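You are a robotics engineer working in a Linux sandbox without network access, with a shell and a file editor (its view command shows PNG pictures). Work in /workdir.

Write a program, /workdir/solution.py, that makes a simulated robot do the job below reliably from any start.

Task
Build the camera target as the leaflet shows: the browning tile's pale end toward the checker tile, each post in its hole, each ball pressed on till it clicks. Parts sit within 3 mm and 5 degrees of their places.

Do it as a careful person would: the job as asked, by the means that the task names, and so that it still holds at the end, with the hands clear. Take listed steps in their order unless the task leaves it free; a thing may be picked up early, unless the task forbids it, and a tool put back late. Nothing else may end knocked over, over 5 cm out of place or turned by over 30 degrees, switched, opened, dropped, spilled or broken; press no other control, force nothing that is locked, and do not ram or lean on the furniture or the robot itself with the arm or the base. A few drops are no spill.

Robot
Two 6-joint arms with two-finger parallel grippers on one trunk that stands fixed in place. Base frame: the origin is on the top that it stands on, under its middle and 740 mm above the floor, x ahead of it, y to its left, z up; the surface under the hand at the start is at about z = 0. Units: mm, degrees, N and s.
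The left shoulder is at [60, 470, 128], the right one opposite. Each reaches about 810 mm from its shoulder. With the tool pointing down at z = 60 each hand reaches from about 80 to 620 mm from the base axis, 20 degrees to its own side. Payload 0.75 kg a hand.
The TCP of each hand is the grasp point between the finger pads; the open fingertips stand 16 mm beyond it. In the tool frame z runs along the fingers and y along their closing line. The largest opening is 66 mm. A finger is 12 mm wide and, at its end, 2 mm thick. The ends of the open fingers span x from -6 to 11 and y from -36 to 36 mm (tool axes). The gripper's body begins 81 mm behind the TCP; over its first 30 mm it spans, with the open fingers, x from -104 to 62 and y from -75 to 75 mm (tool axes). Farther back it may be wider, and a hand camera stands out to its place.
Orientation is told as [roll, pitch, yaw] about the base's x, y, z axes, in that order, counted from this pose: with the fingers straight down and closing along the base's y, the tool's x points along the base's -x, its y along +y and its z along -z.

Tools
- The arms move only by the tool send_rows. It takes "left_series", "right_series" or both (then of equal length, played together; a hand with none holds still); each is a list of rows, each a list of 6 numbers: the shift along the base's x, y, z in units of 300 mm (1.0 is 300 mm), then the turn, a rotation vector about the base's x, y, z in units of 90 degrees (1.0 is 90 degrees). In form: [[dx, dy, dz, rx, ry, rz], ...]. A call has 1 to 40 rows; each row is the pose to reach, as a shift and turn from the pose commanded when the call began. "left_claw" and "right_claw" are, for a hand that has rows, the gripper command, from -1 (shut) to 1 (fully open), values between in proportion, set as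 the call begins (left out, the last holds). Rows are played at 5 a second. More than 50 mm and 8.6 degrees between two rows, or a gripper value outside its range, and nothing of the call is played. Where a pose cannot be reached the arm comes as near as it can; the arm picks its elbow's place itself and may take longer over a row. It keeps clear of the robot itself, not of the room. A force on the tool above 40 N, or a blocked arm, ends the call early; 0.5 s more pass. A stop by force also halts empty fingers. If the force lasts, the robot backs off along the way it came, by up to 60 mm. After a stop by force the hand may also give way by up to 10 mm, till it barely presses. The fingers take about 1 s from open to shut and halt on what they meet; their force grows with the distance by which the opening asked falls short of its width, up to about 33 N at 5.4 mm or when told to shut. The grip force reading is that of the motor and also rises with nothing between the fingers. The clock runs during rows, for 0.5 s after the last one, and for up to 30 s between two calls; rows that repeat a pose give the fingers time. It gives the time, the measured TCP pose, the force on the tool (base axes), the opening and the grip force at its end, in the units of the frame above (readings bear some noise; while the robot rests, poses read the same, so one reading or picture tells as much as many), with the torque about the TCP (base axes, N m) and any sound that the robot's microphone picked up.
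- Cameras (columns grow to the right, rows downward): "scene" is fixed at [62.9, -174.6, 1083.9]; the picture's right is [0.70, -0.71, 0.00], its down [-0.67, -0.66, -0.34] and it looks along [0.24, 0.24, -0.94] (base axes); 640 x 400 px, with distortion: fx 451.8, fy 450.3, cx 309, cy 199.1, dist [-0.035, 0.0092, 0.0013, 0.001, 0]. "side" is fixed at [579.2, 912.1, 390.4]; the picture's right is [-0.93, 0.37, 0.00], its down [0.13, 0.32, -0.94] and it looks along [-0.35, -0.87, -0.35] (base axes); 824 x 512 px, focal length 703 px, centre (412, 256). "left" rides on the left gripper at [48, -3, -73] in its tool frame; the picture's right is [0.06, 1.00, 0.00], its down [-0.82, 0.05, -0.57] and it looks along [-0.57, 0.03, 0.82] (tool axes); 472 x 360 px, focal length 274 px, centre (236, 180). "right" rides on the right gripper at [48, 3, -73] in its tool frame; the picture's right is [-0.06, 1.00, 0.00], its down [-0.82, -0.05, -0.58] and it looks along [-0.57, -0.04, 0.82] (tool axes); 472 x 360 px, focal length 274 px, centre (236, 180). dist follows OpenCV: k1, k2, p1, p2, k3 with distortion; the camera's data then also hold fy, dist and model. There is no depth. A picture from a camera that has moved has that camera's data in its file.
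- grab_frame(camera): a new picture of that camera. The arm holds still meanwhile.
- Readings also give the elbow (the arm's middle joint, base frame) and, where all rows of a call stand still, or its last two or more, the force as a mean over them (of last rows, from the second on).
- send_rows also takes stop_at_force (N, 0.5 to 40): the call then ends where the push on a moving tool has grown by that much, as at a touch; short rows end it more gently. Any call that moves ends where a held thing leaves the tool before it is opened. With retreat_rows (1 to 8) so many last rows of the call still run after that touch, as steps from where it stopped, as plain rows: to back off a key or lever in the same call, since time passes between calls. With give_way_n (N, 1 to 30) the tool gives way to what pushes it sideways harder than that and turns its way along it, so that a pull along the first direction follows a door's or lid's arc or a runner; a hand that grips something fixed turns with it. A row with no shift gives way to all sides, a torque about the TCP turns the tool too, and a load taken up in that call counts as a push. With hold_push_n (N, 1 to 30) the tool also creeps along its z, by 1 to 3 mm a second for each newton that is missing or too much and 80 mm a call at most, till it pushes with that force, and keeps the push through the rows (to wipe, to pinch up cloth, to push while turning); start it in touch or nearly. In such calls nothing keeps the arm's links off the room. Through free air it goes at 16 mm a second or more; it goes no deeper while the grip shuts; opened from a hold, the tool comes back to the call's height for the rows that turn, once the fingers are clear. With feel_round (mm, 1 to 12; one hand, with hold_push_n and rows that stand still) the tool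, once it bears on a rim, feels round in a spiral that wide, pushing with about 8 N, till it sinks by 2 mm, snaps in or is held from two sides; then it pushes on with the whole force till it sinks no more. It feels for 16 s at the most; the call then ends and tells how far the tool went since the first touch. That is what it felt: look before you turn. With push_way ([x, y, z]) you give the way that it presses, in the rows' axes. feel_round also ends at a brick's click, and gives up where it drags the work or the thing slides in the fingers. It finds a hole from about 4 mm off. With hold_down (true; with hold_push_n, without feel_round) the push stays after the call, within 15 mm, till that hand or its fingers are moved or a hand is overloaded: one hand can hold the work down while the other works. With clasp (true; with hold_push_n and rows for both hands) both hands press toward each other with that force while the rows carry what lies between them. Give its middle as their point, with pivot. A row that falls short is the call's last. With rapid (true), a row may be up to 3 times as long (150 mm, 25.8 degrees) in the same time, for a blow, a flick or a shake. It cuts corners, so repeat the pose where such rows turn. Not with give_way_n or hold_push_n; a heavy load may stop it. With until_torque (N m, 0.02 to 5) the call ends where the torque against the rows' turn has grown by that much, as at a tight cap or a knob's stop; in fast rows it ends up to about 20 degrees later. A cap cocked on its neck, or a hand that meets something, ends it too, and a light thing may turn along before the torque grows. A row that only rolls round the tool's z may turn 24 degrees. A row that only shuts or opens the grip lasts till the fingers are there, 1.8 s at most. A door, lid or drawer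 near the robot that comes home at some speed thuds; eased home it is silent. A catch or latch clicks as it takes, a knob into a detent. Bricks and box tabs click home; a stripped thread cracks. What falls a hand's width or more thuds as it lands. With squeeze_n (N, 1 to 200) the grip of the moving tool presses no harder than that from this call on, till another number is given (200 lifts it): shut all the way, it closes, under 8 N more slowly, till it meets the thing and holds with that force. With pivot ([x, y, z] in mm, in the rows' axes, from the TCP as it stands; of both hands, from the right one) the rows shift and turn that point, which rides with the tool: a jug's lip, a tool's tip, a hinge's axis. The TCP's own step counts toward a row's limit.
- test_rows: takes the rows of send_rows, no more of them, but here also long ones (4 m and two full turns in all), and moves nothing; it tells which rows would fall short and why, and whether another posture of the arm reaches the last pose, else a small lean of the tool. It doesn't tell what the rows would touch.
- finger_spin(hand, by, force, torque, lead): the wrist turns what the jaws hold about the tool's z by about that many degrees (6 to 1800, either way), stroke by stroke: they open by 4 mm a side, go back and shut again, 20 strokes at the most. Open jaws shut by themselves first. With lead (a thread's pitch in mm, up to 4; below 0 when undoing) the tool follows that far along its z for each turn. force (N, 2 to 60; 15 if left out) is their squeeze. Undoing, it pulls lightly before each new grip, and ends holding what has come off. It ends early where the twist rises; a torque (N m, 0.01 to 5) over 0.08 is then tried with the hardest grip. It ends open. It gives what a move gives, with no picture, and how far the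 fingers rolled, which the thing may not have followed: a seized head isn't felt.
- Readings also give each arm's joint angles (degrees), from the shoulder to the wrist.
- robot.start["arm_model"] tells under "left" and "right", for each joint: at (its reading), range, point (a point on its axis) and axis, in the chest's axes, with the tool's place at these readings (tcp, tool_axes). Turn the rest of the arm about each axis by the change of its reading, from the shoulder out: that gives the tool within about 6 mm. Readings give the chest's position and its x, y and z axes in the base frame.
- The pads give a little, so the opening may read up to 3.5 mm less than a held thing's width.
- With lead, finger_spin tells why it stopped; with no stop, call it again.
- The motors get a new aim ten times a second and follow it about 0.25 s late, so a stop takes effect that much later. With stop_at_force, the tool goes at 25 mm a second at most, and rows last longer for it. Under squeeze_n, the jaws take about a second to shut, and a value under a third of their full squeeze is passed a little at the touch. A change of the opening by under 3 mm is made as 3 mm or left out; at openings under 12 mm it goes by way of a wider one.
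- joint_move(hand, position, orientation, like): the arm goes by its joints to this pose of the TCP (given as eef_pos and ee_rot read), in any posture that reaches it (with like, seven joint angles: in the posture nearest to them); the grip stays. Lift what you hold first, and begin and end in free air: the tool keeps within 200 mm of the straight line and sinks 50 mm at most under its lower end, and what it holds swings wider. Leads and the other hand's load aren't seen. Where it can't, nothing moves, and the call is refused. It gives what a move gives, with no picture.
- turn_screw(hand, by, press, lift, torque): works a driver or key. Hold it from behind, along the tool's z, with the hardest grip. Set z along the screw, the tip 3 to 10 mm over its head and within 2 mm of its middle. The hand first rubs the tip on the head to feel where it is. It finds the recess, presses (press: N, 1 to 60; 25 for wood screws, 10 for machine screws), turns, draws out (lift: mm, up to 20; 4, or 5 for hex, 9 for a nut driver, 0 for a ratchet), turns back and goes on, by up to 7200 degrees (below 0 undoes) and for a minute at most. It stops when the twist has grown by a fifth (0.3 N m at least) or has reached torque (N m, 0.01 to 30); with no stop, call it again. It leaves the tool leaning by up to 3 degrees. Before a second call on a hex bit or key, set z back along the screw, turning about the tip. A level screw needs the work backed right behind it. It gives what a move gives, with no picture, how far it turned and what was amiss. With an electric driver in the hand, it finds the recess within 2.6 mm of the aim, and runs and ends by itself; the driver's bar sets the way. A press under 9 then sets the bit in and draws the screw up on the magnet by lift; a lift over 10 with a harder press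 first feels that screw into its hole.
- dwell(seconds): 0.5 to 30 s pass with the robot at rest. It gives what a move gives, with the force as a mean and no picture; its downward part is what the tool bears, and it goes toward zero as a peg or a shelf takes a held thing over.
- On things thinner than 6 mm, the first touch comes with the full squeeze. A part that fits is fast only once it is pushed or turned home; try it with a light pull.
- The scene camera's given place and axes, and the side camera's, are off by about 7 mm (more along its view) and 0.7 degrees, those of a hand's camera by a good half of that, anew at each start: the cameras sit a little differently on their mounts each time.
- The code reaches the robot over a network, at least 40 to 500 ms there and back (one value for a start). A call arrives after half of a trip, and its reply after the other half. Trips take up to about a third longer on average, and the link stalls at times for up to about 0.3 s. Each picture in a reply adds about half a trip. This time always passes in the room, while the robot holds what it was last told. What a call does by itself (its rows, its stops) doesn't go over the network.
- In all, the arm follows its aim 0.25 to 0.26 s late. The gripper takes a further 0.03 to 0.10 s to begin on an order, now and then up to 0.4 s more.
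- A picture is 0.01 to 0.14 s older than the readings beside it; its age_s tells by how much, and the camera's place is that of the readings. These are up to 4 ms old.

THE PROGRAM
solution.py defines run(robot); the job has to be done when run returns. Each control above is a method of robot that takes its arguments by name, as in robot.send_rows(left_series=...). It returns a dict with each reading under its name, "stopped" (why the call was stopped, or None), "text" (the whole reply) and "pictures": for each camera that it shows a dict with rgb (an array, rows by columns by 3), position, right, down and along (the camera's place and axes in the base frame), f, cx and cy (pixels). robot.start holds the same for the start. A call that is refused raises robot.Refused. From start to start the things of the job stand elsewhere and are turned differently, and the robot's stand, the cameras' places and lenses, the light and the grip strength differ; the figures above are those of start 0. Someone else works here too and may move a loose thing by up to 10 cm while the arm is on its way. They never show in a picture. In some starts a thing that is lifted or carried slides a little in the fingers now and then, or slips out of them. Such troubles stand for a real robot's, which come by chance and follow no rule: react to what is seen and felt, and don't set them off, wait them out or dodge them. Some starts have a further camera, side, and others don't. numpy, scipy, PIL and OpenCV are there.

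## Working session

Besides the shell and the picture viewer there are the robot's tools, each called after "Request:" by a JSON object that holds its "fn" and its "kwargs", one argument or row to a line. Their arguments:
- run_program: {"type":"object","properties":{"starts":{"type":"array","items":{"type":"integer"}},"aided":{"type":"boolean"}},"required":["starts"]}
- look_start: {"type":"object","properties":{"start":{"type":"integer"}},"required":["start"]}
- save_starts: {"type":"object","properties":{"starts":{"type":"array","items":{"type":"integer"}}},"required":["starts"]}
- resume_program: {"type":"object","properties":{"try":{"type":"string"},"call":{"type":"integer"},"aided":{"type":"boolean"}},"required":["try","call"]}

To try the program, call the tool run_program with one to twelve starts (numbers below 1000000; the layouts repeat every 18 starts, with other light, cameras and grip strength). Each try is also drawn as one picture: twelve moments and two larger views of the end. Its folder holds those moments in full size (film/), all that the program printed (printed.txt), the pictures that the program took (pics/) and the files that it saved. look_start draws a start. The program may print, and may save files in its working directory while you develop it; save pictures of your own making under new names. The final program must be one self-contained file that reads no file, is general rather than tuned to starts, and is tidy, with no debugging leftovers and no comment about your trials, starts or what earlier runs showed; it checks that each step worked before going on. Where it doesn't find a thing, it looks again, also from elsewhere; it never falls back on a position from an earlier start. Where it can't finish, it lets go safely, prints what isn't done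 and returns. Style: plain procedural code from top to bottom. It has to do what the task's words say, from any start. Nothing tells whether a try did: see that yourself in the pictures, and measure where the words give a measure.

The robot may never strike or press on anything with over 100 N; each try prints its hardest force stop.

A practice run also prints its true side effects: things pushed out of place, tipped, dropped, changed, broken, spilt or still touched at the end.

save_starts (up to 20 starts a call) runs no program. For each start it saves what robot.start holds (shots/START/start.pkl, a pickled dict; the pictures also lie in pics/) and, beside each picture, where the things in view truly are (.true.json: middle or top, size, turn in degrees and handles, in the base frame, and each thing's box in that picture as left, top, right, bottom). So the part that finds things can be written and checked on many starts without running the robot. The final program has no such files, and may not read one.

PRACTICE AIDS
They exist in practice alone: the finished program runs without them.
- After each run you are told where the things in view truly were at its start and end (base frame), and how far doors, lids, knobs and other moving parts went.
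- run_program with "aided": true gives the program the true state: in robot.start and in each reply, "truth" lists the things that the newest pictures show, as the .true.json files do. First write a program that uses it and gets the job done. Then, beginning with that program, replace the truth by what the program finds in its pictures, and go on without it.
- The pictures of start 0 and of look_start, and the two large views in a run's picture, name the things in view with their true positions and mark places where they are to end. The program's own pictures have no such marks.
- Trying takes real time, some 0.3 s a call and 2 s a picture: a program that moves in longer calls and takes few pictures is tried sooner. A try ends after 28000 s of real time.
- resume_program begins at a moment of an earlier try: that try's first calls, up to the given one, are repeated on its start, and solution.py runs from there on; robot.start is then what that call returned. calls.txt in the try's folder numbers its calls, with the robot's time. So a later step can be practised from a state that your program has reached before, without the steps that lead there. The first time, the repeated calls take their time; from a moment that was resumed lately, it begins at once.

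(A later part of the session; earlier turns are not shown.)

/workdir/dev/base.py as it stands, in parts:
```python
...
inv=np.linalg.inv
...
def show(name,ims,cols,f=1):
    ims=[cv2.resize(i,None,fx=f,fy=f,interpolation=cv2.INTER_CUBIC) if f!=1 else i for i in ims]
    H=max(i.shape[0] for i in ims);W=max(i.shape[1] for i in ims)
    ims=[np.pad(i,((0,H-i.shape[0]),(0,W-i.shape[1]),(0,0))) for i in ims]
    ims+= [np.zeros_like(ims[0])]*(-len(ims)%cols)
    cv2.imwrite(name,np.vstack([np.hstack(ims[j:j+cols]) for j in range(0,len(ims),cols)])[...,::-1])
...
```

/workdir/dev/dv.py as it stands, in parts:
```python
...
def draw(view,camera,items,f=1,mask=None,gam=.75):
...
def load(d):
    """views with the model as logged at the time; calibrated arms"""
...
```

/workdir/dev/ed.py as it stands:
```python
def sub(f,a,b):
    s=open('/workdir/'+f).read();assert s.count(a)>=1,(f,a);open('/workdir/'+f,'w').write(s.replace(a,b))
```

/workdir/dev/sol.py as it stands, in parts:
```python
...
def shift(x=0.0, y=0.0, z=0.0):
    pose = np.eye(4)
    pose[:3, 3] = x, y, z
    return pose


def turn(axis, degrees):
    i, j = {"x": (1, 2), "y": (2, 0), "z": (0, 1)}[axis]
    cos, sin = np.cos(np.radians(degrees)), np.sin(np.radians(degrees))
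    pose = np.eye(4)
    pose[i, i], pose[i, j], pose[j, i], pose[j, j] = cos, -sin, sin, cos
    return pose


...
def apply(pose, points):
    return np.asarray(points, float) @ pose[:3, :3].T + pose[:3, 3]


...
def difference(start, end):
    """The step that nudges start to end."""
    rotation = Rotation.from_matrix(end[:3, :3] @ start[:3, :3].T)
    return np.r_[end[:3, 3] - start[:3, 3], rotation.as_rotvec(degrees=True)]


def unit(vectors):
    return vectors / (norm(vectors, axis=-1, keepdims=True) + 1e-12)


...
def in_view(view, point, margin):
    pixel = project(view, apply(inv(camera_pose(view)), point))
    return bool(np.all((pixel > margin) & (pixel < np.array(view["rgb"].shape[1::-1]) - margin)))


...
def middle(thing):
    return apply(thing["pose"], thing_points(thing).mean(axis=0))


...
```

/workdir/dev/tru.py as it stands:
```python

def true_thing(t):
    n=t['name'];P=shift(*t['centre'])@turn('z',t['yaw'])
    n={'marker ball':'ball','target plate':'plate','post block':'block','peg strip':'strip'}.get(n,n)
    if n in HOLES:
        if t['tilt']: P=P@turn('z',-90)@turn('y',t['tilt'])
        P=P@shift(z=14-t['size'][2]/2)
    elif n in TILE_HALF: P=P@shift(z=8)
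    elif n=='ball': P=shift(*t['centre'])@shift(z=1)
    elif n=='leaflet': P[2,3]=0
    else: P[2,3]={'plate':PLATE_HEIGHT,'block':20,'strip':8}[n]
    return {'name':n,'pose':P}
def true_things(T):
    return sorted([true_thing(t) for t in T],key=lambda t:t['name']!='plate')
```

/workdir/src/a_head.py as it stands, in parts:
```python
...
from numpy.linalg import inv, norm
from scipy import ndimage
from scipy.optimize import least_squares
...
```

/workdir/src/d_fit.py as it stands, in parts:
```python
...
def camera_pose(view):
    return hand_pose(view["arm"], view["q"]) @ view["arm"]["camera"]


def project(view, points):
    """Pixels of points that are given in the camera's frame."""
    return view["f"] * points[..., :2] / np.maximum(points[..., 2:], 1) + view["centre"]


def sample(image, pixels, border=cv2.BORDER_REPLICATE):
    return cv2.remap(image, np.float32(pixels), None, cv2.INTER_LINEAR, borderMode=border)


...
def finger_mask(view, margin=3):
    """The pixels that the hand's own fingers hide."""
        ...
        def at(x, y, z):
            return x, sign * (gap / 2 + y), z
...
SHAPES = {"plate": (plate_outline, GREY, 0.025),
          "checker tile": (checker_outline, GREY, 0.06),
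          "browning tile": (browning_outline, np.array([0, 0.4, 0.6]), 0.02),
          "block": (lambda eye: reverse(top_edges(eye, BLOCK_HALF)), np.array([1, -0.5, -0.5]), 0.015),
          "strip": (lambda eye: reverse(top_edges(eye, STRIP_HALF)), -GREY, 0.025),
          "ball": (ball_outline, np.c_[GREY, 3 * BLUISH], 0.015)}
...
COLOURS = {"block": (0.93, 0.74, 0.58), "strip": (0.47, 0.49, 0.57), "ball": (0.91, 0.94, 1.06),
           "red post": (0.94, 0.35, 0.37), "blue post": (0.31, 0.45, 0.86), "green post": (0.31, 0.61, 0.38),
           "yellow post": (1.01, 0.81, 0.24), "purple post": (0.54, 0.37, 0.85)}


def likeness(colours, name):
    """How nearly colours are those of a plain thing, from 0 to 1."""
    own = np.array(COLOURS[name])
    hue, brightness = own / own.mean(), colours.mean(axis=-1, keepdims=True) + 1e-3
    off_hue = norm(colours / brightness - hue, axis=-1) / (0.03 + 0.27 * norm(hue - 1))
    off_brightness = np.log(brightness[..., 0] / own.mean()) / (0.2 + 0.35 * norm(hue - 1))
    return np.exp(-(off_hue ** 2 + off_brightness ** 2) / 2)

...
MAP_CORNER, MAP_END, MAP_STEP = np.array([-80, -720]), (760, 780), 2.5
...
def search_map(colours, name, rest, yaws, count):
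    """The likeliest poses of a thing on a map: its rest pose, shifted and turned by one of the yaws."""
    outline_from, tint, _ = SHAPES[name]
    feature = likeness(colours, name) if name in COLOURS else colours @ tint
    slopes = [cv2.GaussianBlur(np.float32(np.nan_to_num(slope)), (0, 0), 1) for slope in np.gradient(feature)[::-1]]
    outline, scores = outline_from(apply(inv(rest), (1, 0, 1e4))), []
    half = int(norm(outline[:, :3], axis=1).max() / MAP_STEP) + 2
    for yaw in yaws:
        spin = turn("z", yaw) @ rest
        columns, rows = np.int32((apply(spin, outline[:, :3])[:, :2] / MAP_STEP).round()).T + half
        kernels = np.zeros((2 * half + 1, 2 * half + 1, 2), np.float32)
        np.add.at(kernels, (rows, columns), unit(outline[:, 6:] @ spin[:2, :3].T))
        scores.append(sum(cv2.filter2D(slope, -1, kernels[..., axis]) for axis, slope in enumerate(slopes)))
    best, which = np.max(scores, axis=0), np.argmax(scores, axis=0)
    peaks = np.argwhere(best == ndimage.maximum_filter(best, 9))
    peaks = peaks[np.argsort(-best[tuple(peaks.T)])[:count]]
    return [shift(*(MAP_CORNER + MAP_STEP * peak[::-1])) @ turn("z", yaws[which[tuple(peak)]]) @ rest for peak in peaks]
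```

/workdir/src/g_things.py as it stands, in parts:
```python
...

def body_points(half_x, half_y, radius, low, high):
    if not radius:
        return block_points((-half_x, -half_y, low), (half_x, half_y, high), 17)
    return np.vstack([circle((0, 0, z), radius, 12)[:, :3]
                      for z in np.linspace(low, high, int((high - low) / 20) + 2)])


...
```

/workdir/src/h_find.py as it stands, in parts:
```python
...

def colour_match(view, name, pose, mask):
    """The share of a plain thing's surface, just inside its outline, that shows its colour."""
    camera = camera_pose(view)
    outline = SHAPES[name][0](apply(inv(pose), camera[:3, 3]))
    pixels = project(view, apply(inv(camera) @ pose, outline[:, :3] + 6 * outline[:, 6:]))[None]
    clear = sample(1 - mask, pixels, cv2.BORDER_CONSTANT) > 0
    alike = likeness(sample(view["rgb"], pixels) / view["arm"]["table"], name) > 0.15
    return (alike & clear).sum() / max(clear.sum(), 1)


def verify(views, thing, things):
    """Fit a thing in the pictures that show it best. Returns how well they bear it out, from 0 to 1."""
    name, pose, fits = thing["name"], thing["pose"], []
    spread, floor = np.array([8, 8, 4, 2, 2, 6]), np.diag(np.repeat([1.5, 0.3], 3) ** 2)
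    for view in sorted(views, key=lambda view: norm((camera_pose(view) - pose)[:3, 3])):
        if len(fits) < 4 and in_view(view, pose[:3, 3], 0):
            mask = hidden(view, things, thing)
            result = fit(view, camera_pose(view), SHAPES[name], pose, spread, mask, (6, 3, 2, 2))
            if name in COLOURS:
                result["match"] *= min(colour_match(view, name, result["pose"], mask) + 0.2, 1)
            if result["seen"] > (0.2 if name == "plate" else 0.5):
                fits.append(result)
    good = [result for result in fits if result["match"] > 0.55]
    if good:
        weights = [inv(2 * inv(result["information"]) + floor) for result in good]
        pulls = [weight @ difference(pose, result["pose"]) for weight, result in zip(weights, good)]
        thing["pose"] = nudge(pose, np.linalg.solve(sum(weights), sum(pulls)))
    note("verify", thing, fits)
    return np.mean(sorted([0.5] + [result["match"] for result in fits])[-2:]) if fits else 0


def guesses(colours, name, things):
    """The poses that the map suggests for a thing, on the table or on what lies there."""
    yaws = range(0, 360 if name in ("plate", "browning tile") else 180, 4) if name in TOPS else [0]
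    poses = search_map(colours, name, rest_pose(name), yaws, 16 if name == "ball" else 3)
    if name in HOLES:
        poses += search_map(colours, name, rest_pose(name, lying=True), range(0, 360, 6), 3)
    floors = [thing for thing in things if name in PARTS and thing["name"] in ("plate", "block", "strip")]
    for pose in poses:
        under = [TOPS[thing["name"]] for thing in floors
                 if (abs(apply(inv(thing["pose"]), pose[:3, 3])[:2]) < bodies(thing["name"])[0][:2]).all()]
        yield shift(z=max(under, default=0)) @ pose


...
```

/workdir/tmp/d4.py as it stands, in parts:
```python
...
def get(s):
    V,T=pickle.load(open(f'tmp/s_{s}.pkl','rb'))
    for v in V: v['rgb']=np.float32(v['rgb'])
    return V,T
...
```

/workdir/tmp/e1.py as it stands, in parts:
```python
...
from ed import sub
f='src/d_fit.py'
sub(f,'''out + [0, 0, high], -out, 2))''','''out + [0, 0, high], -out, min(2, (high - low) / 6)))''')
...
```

View /workdir/tmp/a.png

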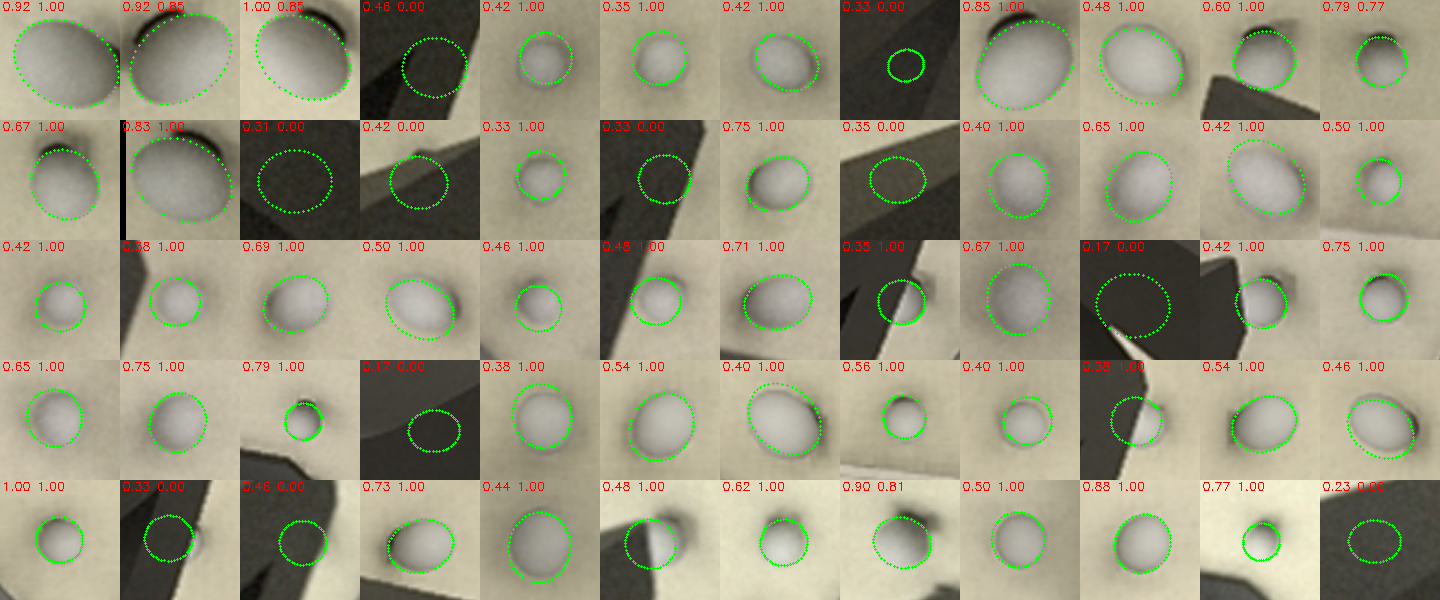

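```bash
cd /workdir; cat > tmp/e2.py <<'E'
import sys;sys.path.insert(0,'dev')
from ed import sub
f='src/d_fit.py'
sub(f,'''"purple post": (0.54, 0.37, 0.85)}


def likeness(colours, name):
    """How nearly colours are those of a plain thing, from 0 to 1."""
    own = np.array(COLOURS[name])
    hue, brightness = own / own.mean(), colours.mean(axis=-1, keepdims=True) + 1e-3
    off_hue = norm(colours / brightness - hue, axis=-1) / (0.03 + 0.27 * norm(hue - 1))
    off_brightness = np.log(brightness[..., 0] / own.mean()) / (0.2 + 0.35 * norm(hue - 1))
''','''"purple post": (0.54, 0.37, 0.85)}
MIDDLE_BROWN = (1.04, 0.77, 0.41)


def likeness(colours, wanted):
    """How near colours are to a wanted one, from 0 to 1."""
    hue, brightness = wanted / np.mean(wanted), colours.mean(axis=-1, keepdims=True) + 1e-3
    off_hue = norm(colours / brightness - hue, axis=-1) / (0.03 + 0.27 * norm(hue - 1))
    off_brightness = np.log(brightness[..., 0] / np.mean(wanted)) / (0.2 + 0.35 * norm(hue - 1))
''')
sub(f,'likeness(colours, name) if','likeness(colours, COLOURS[name]) if')
sub(f,'''    peaks = np.argwhere(best''','''    if name == "browning tile":
        best = best * ndimage.maximum_filter(np.nan_to_num(likeness(colours, MIDDLE_BROWN)), 7)
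    peaks = np.argwhere(best''')
s=open('src/h_find.py').read();a=s.index('def colour_match');b=s.index('def verify')
s=s[:a]+'''def evidence(view, name, result, mask):
    """How well a fit is borne out by the edges and, for a plain thing, by its colour ending there."""
    if name not in COLOURS:
        return result["match"]
    camera, pose = camera_pose(view), result["pose"]
    outline = SHAPES[name][0](apply(inv(pose), camera[:3, 3]))
    points = [outline[:, :3] + inward * outline[:, 6:] for inward in (-5, 4.5, 9)]
    pixels = project(view, apply(inv(camera) @ pose, points))
    clear = sample(1 - mask, pixels, cv2.BORDER_CONSTANT).all(axis=0)
    outer, inner, core = likeness(sample(view["rgb"], pixels) / view["arm"]["table"], COLOURS[name])
    agree = np.minimum(inner, core) > np.maximum(outer, 0.15)
    return (result["match"] + (agree & clear).sum() / max(clear.sum(), 1)) / 2


'''+s[b:]
open('src/h_find.py','w').write(s)
sub('src/h_find.py','''            if name in COLOURS:
                result["match"] *= min(colour_match(view, name, result["pose"], mask) + 0.2, 1)
            if result["seen"] > (0.2 if name == "plate" else 0.5):
                fits.append(result)
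''','''            if result["seen"] > (0.2 if name == "plate" else 0.5):
                fits.append(dict(result, match=evidence(view, name, result, mask)))
''')
sub('src/h_find.py','16 if name == "ball"','20 if name == "ball"')
E
python tmp/e2.py; dev/mk.sh; python -m cProfile -s cumtime tmp/d5.py 39 | head -40 | cut -c1-150
```

```text
39 pl 0.2 blo 100/88 str 100/72 che 100/75 bro 96/52 red 97/61 blu 100/73 gre 97/49 yel 96/46 pur 100/25 bal 70/51 46s
         7416832 function calls (7399079 primitive calls) in 46.732 seconds

   Ordered by: cumulative time

   ncalls  tottime  percall  cumtime  percall filename:lineno(function)
    531/1    0.007    0.000   46.733   46.733 {built-in method builtins.exec}
        1    0.002    0.002   46.733   46.733 d5.py:1(<module>)
        1    0.003    0.003   45.330   45.330 sol.py:969(take_stock)
       76    0.030    0.000   23.267    0.306 sol.py:942(guesses)
       16    0.094    0.006   23.228    1.452 sol.py:544(search_map)
     1809    0.402    0.000   20.986    0.012 {built-in method builtins.sum}
     1863    0.019    0.000   20.228    0.011 sol.py:556(<genexpr>)
     1242   20.209    0.016   20.209    0.016 {filter2D}
       66    0.019    0.000   14.835    0.225 sol.py:923(verify)
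      407    0.894    0.002    9.877    0.024 sol.py:463(fit)
       17    2.243    0.132    6.261    0.368 sol.py:523(colours_at)
        1    0.012    0.012    5.250    5.250 sol.py:886(find_leaflet)
        1    0.000    0.000    4.908    4.908 sol.py:955(find_plate)
    27083    0.790    0.000    4.236    0.000 sol.py:310(circle)
     9506    0.161    0.000    4.197    0.000 sol.py:810(body_points)
      437    0.074    0.000    3.871    0.009 sol.py:867(hidden)
    34065    0.967    0.000    3.203    0.000 numeric.py:1556(cross)
   102196    0.569    0.000    2.006    0.000 numeric.py:1482(moveaxis)
       72    0.005    0.000    1.944    0.027 __init__.py:1(<module>)
     1637    0.012    0.000    1.912    0.001 sol.py:817(thing_points)
      726    0.168    0.000    1.815    0.003 sol.py:391(post_outline)
     5836    0.558    0.000    1.778    0.000 sol.py:90(difference)
     8859    0.187    0.000    1.712    0.000 sol.py:303(edge)
    84757    1.681    0.000    1.681    0.000 {method 'reduce' of 'numpy.ufunc' objects}
     1132    0.396    0.000    1.586    0.001 sol.py:444(find_edges)
    48696    0.982    0.000    1.505    0.000 function_base.py:26(linspace)
     1230    0.004    0.000    1.405    0.001 sol.py:821(middle)
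      511    1.381    0.003    1.391    0.003 _shape_base_impl.py:676(dstack)
    11957    0.029    0.000    1.260    0.000 fromnumeric.py:51(_wrapfunc)
   204392    0.782    0.000    1.179    0.000 numeric.py:1420(normalize_axis_tuple)
     1150    0.007    0.000    1.177    0.001 fromnumeric.py:1250(argmax)
      780    0.183    0.000    1.159    0.001 fromnumeric.py:41(_wrapit)
    31410    0.386    0.000    1.096    0.000 _linalg.py:2623(norm)
        1    0.001    0.001    1.047    1.047 sol.py:538(top_view)
```

```bash
cd /workdir; cat > tmp/e3.py <<'E'
import sys;sys.path.insert(0,'dev')
from ed import sub
f='src/d_fit.py'
s=open(f).read();a=s.index('    slopes = [cv2.GaussianBlur');b=s.index('    best, which = np.max(scores')
s=s[:a]+'''    # Slopes and the outline's normals are complex numbers, so one correlation scores all shifts.
    slopes = np.nan_to_num(np.gradient(feature, axis=1) + 1j * np.gradient(feature, axis=0))
    spectrum = fft.fft2(np.complex64(ndimage.gaussian_filter(slopes, 1)))
    outline, scores = outline_from(apply(inv(rest), (1, 0, 1e4))), []
    for yaw in yaws:
        spin, kernel = turn("z", yaw) @ rest, np.zeros_like(spectrum)
        columns, rows = np.int32((apply(spin, outline[:, :3])[:, :2] / MAP_STEP).round()).T
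        np.add.at(kernel, (rows, columns), unit(outline[:, 6:] @ spin[:2, :3].T) @ [1, 1j])
        scores.append(fft.ifft2(spectrum * fft.fft2(kernel).conj()).real)
'''+s[b:]
open(f,'w').write(s)
sub(f,'''    return [shift(*(MAP_CORNER + MAP_STEP * peak[::-1])) @ turn("z", yaws[which[tuple(peak)]]) @ rest for peak in peaks]''','''    return [shift(*MAP_CORNER + MAP_STEP * peak[::-1]) @ turn("z", yaws[which[tuple(peak)]]) @ rest
            for peak in peaks]''')
sub('src/a_head.py','from scipy import ndimage','from scipy import fft, ndimage')
sub('src/g_things.py','def body_points','@cache\ndef body_points')
E
python tmp/e3.py; dev/mk.sh; (python tmp/d5.py 37 38 39 40 41 42 43 44 46 49 > tmp/o1.txt 2>&1 &) ; python tmp/d5.py 50 52 54 55 59 61 67 69 70 71 > tmp/o2.txt 2>&1; sleep 10; cat tmp/o1.txt tmp/o2.txt
```

```text
37 pl 0.2 blo 100/84 str 100/83 che 100/0 bro 98/60 red 99/48 blu 100/87 gre 84/84 !!1,4,26 yel 93/45 pur 97/51 bal 81/61 31s
38 pl 0.2 blo 100/91 str 100/92 che 100/75 bro 96/61 red 90/47 blu 99/71 gre 100/56 yel 99/66 pur 98/60 bal 82/65 30s
39 pl 0.2 blo 100/88 str 100/72 che 100/75 bro 96/52 red 97/61 blu 100/73 gre 97/49 yel 96/46 pur 100/25 bal 70/51 30s
40 pl 0.3 blo 100/98 str 98/91 che 100/0 bro 97/65 red 85/40 blu 98/67 gre 98/63 yel 98/74 pur 96/66 bal 80/61 34s
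41 pl 0.2 blo 100/92 str 100/94 che 100/77 bro 100/61 red 90/44 blu 100/57 gre 100/88 yel 98/57 pur 98/31 bal 83/53 34s
42 pl 0.3 blo 100/87 str 100/83 che 100/0 bro 99/59 red 94/42 blu 97/54 gre 98/50 yel 98/53 pur 94/76 bal 71/56 31s
43 pl 0.3 blo 100/85 str 100/67 che 100/0 bro 98/69 red 100/48 blu 99/56 gre 98/46 yel 97/47 pur 97/68 bal 70/58 31s
44 pl 0.1 blo 100/92 str 100/58 che 100/0 bro 94/73 red 95/46 blu 98/66 gre 100/49 yel 96/82 pur 99/65 bal 78/56 32s
46 pl 0.1 blo 100/91 str 100/73 che 100/75 bro 94/43 red 76/52 blu 100/54 gre 92/44 yel 93/47 pur 98/30 bal 84/59 32s
49 pl 0.2 blo 100/83 str 100/73 che 100/0 bro 99/39 red 91/42 blu 100/70 gre 94/46 yel 96/49 pur 91/45 !!1,3,13 bal 82/52 29s
50 pl 0.2 blo 100/89 str 96/66 che 100/0 bro 89/62 red 98/45 blu 99/61 gre 98/82 yel 99/75 pur 99/30 bal 75/52 26s
52 pl 0.3 blo 100/62 str 100/96 che 100/30 bro 97/59 red 97/49 blu 97/48 gre 100/43 yel 98/52 pur 96/96 !!1,4,152 bal 73/62 29s
54 pl 0.0 blo 100/92 str 100/51 che 100/76 bro 100/80 red 82/35 blu 99/76 gre 99/45 yel 95/60 pur 98/25 bal 79/54 29s
55 pl 0.1 blo 100/75 str 100/80 che 100/0 bro 98/63 red 100/47 blu 99/79 gre 90/90 !!1,3,26 yel 94/58 pur 98/48 bal 80/59 29s
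59 pl 0.3 blo 100/96 str 100/95 che 100/76 bro 95/63 red 92/44 blu 99/55 gre 100/66 yel 98/81 pur 97/28 bal 81/54 34s
61 pl 0.2 blo 100/100 str 100/85 che 100/0 bro 95/70 red 98/46 blu 98/56 gre 99/45 yel 98/52 pur 98/60 bal 72/66 32s
67 pl 0.1 blo 100/92 str 100/73 che 100/0 bro 98/43 red 89/39 blu 99/69 gre 98/47 yel 97/48 pur 93/51 !!1,3,13 bal 69/55 31s
69 pl 0.2 blo 100/88 str 100/94 che 100/75 bro 99/52 red 93/39 blu 100/58 gre 95/48 yel 98/54 pur 97/25 bal 80/57 31s
70 pl 0.1 blo 100/93 str 100/90 che 100/78 bro 95/60 red 100/52 blu 97/52 gre 100/74 yel 97/47 pur 97/97 !!1,4,152 bal 72/58 31s
71 pl 0.2 blo 100/93 str 100/84 che 100/75 bro 100/62 red 88/47 blu 100/66 gre 100/56 yel 99/48 pur 97/59 bal 73/62 31s
```

```bash
cd /workdir; cat > tmp/d8.py <<'E'
import sys;sys.path.insert(0,'tmp')
from d4 import *
ims=[]
for s,n in((37,'green post'),(55,'green post'),(49,'purple post'),(67,'purple post'),(52,'purple post'),(70,'purple post'),(46,'red post')):
    V,T=get(s);t=[t for t in pickle.load(open(f'tmp/th_{s}.pkl','rb')) if t['name']==n][0]
    v=[v for v in sorted(V,key=lambda v:norm((camera_pose(v)-t['pose'])[:3,3])) if in_view(v,middle(t),30) and not finger_mask(v)[tuple(project(v,apply(inv(camera_pose(v)),middle(t))).astype(int)[::-1])]][0]
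    u=project(v,apply(inv(camera_pose(v)),middle(t))).astype(int)
    im=draw(v,camera_pose(v),[(SHAPES[n],t['pose'])],2);ims.append(np.pad(im,((100,100),(100,100),(0,0)))[u[1]*2:u[1]*2+200,u[0]*2:u[0]*2+200])
show('tmp/a.png',ims,7)
E
python tmp/d8.py; python - <<'E'
import sys;sys.path.insert(0,'/workdir/dev')
from dv import *
for d in sorted(glob.glob('/workdir/runs/01[05]_*')):
    L,arms,V=load(d)
    for h in arms:
        e=[e for e in L if e['k']=='cal' and e['hand']==h]
        v=[e for e in L if e['k']=='grab_frame' and e.get('hand')==h and 'model' in e]
    if 'plate' in arms['left'] and '010' in d: print(d[-2:],difference(arms['left']['plate'],arms['right']['plate'])[[0,1,5]],end=' ')
E
```

```text
37 [ 1.   -0.83 -0.75] 38 [-16.86  -2.45  -0.35] 39 [-0.85  4.84  0.36] 40 [-12.63   0.77  -0.19] 41 [-22.88   0.77   0.02] 42 [-24.39  -9.83  -1.47] 43 [-6.96 -2.96 -0.55] 44 [4.1  6.68 0.97] 46 [4.11 3.9  0.59] 49 [5.69 9.46 1.01] 50 [9.72 6.82 1.2 ] 52 [-5.25  0.09 -0.39] 
```

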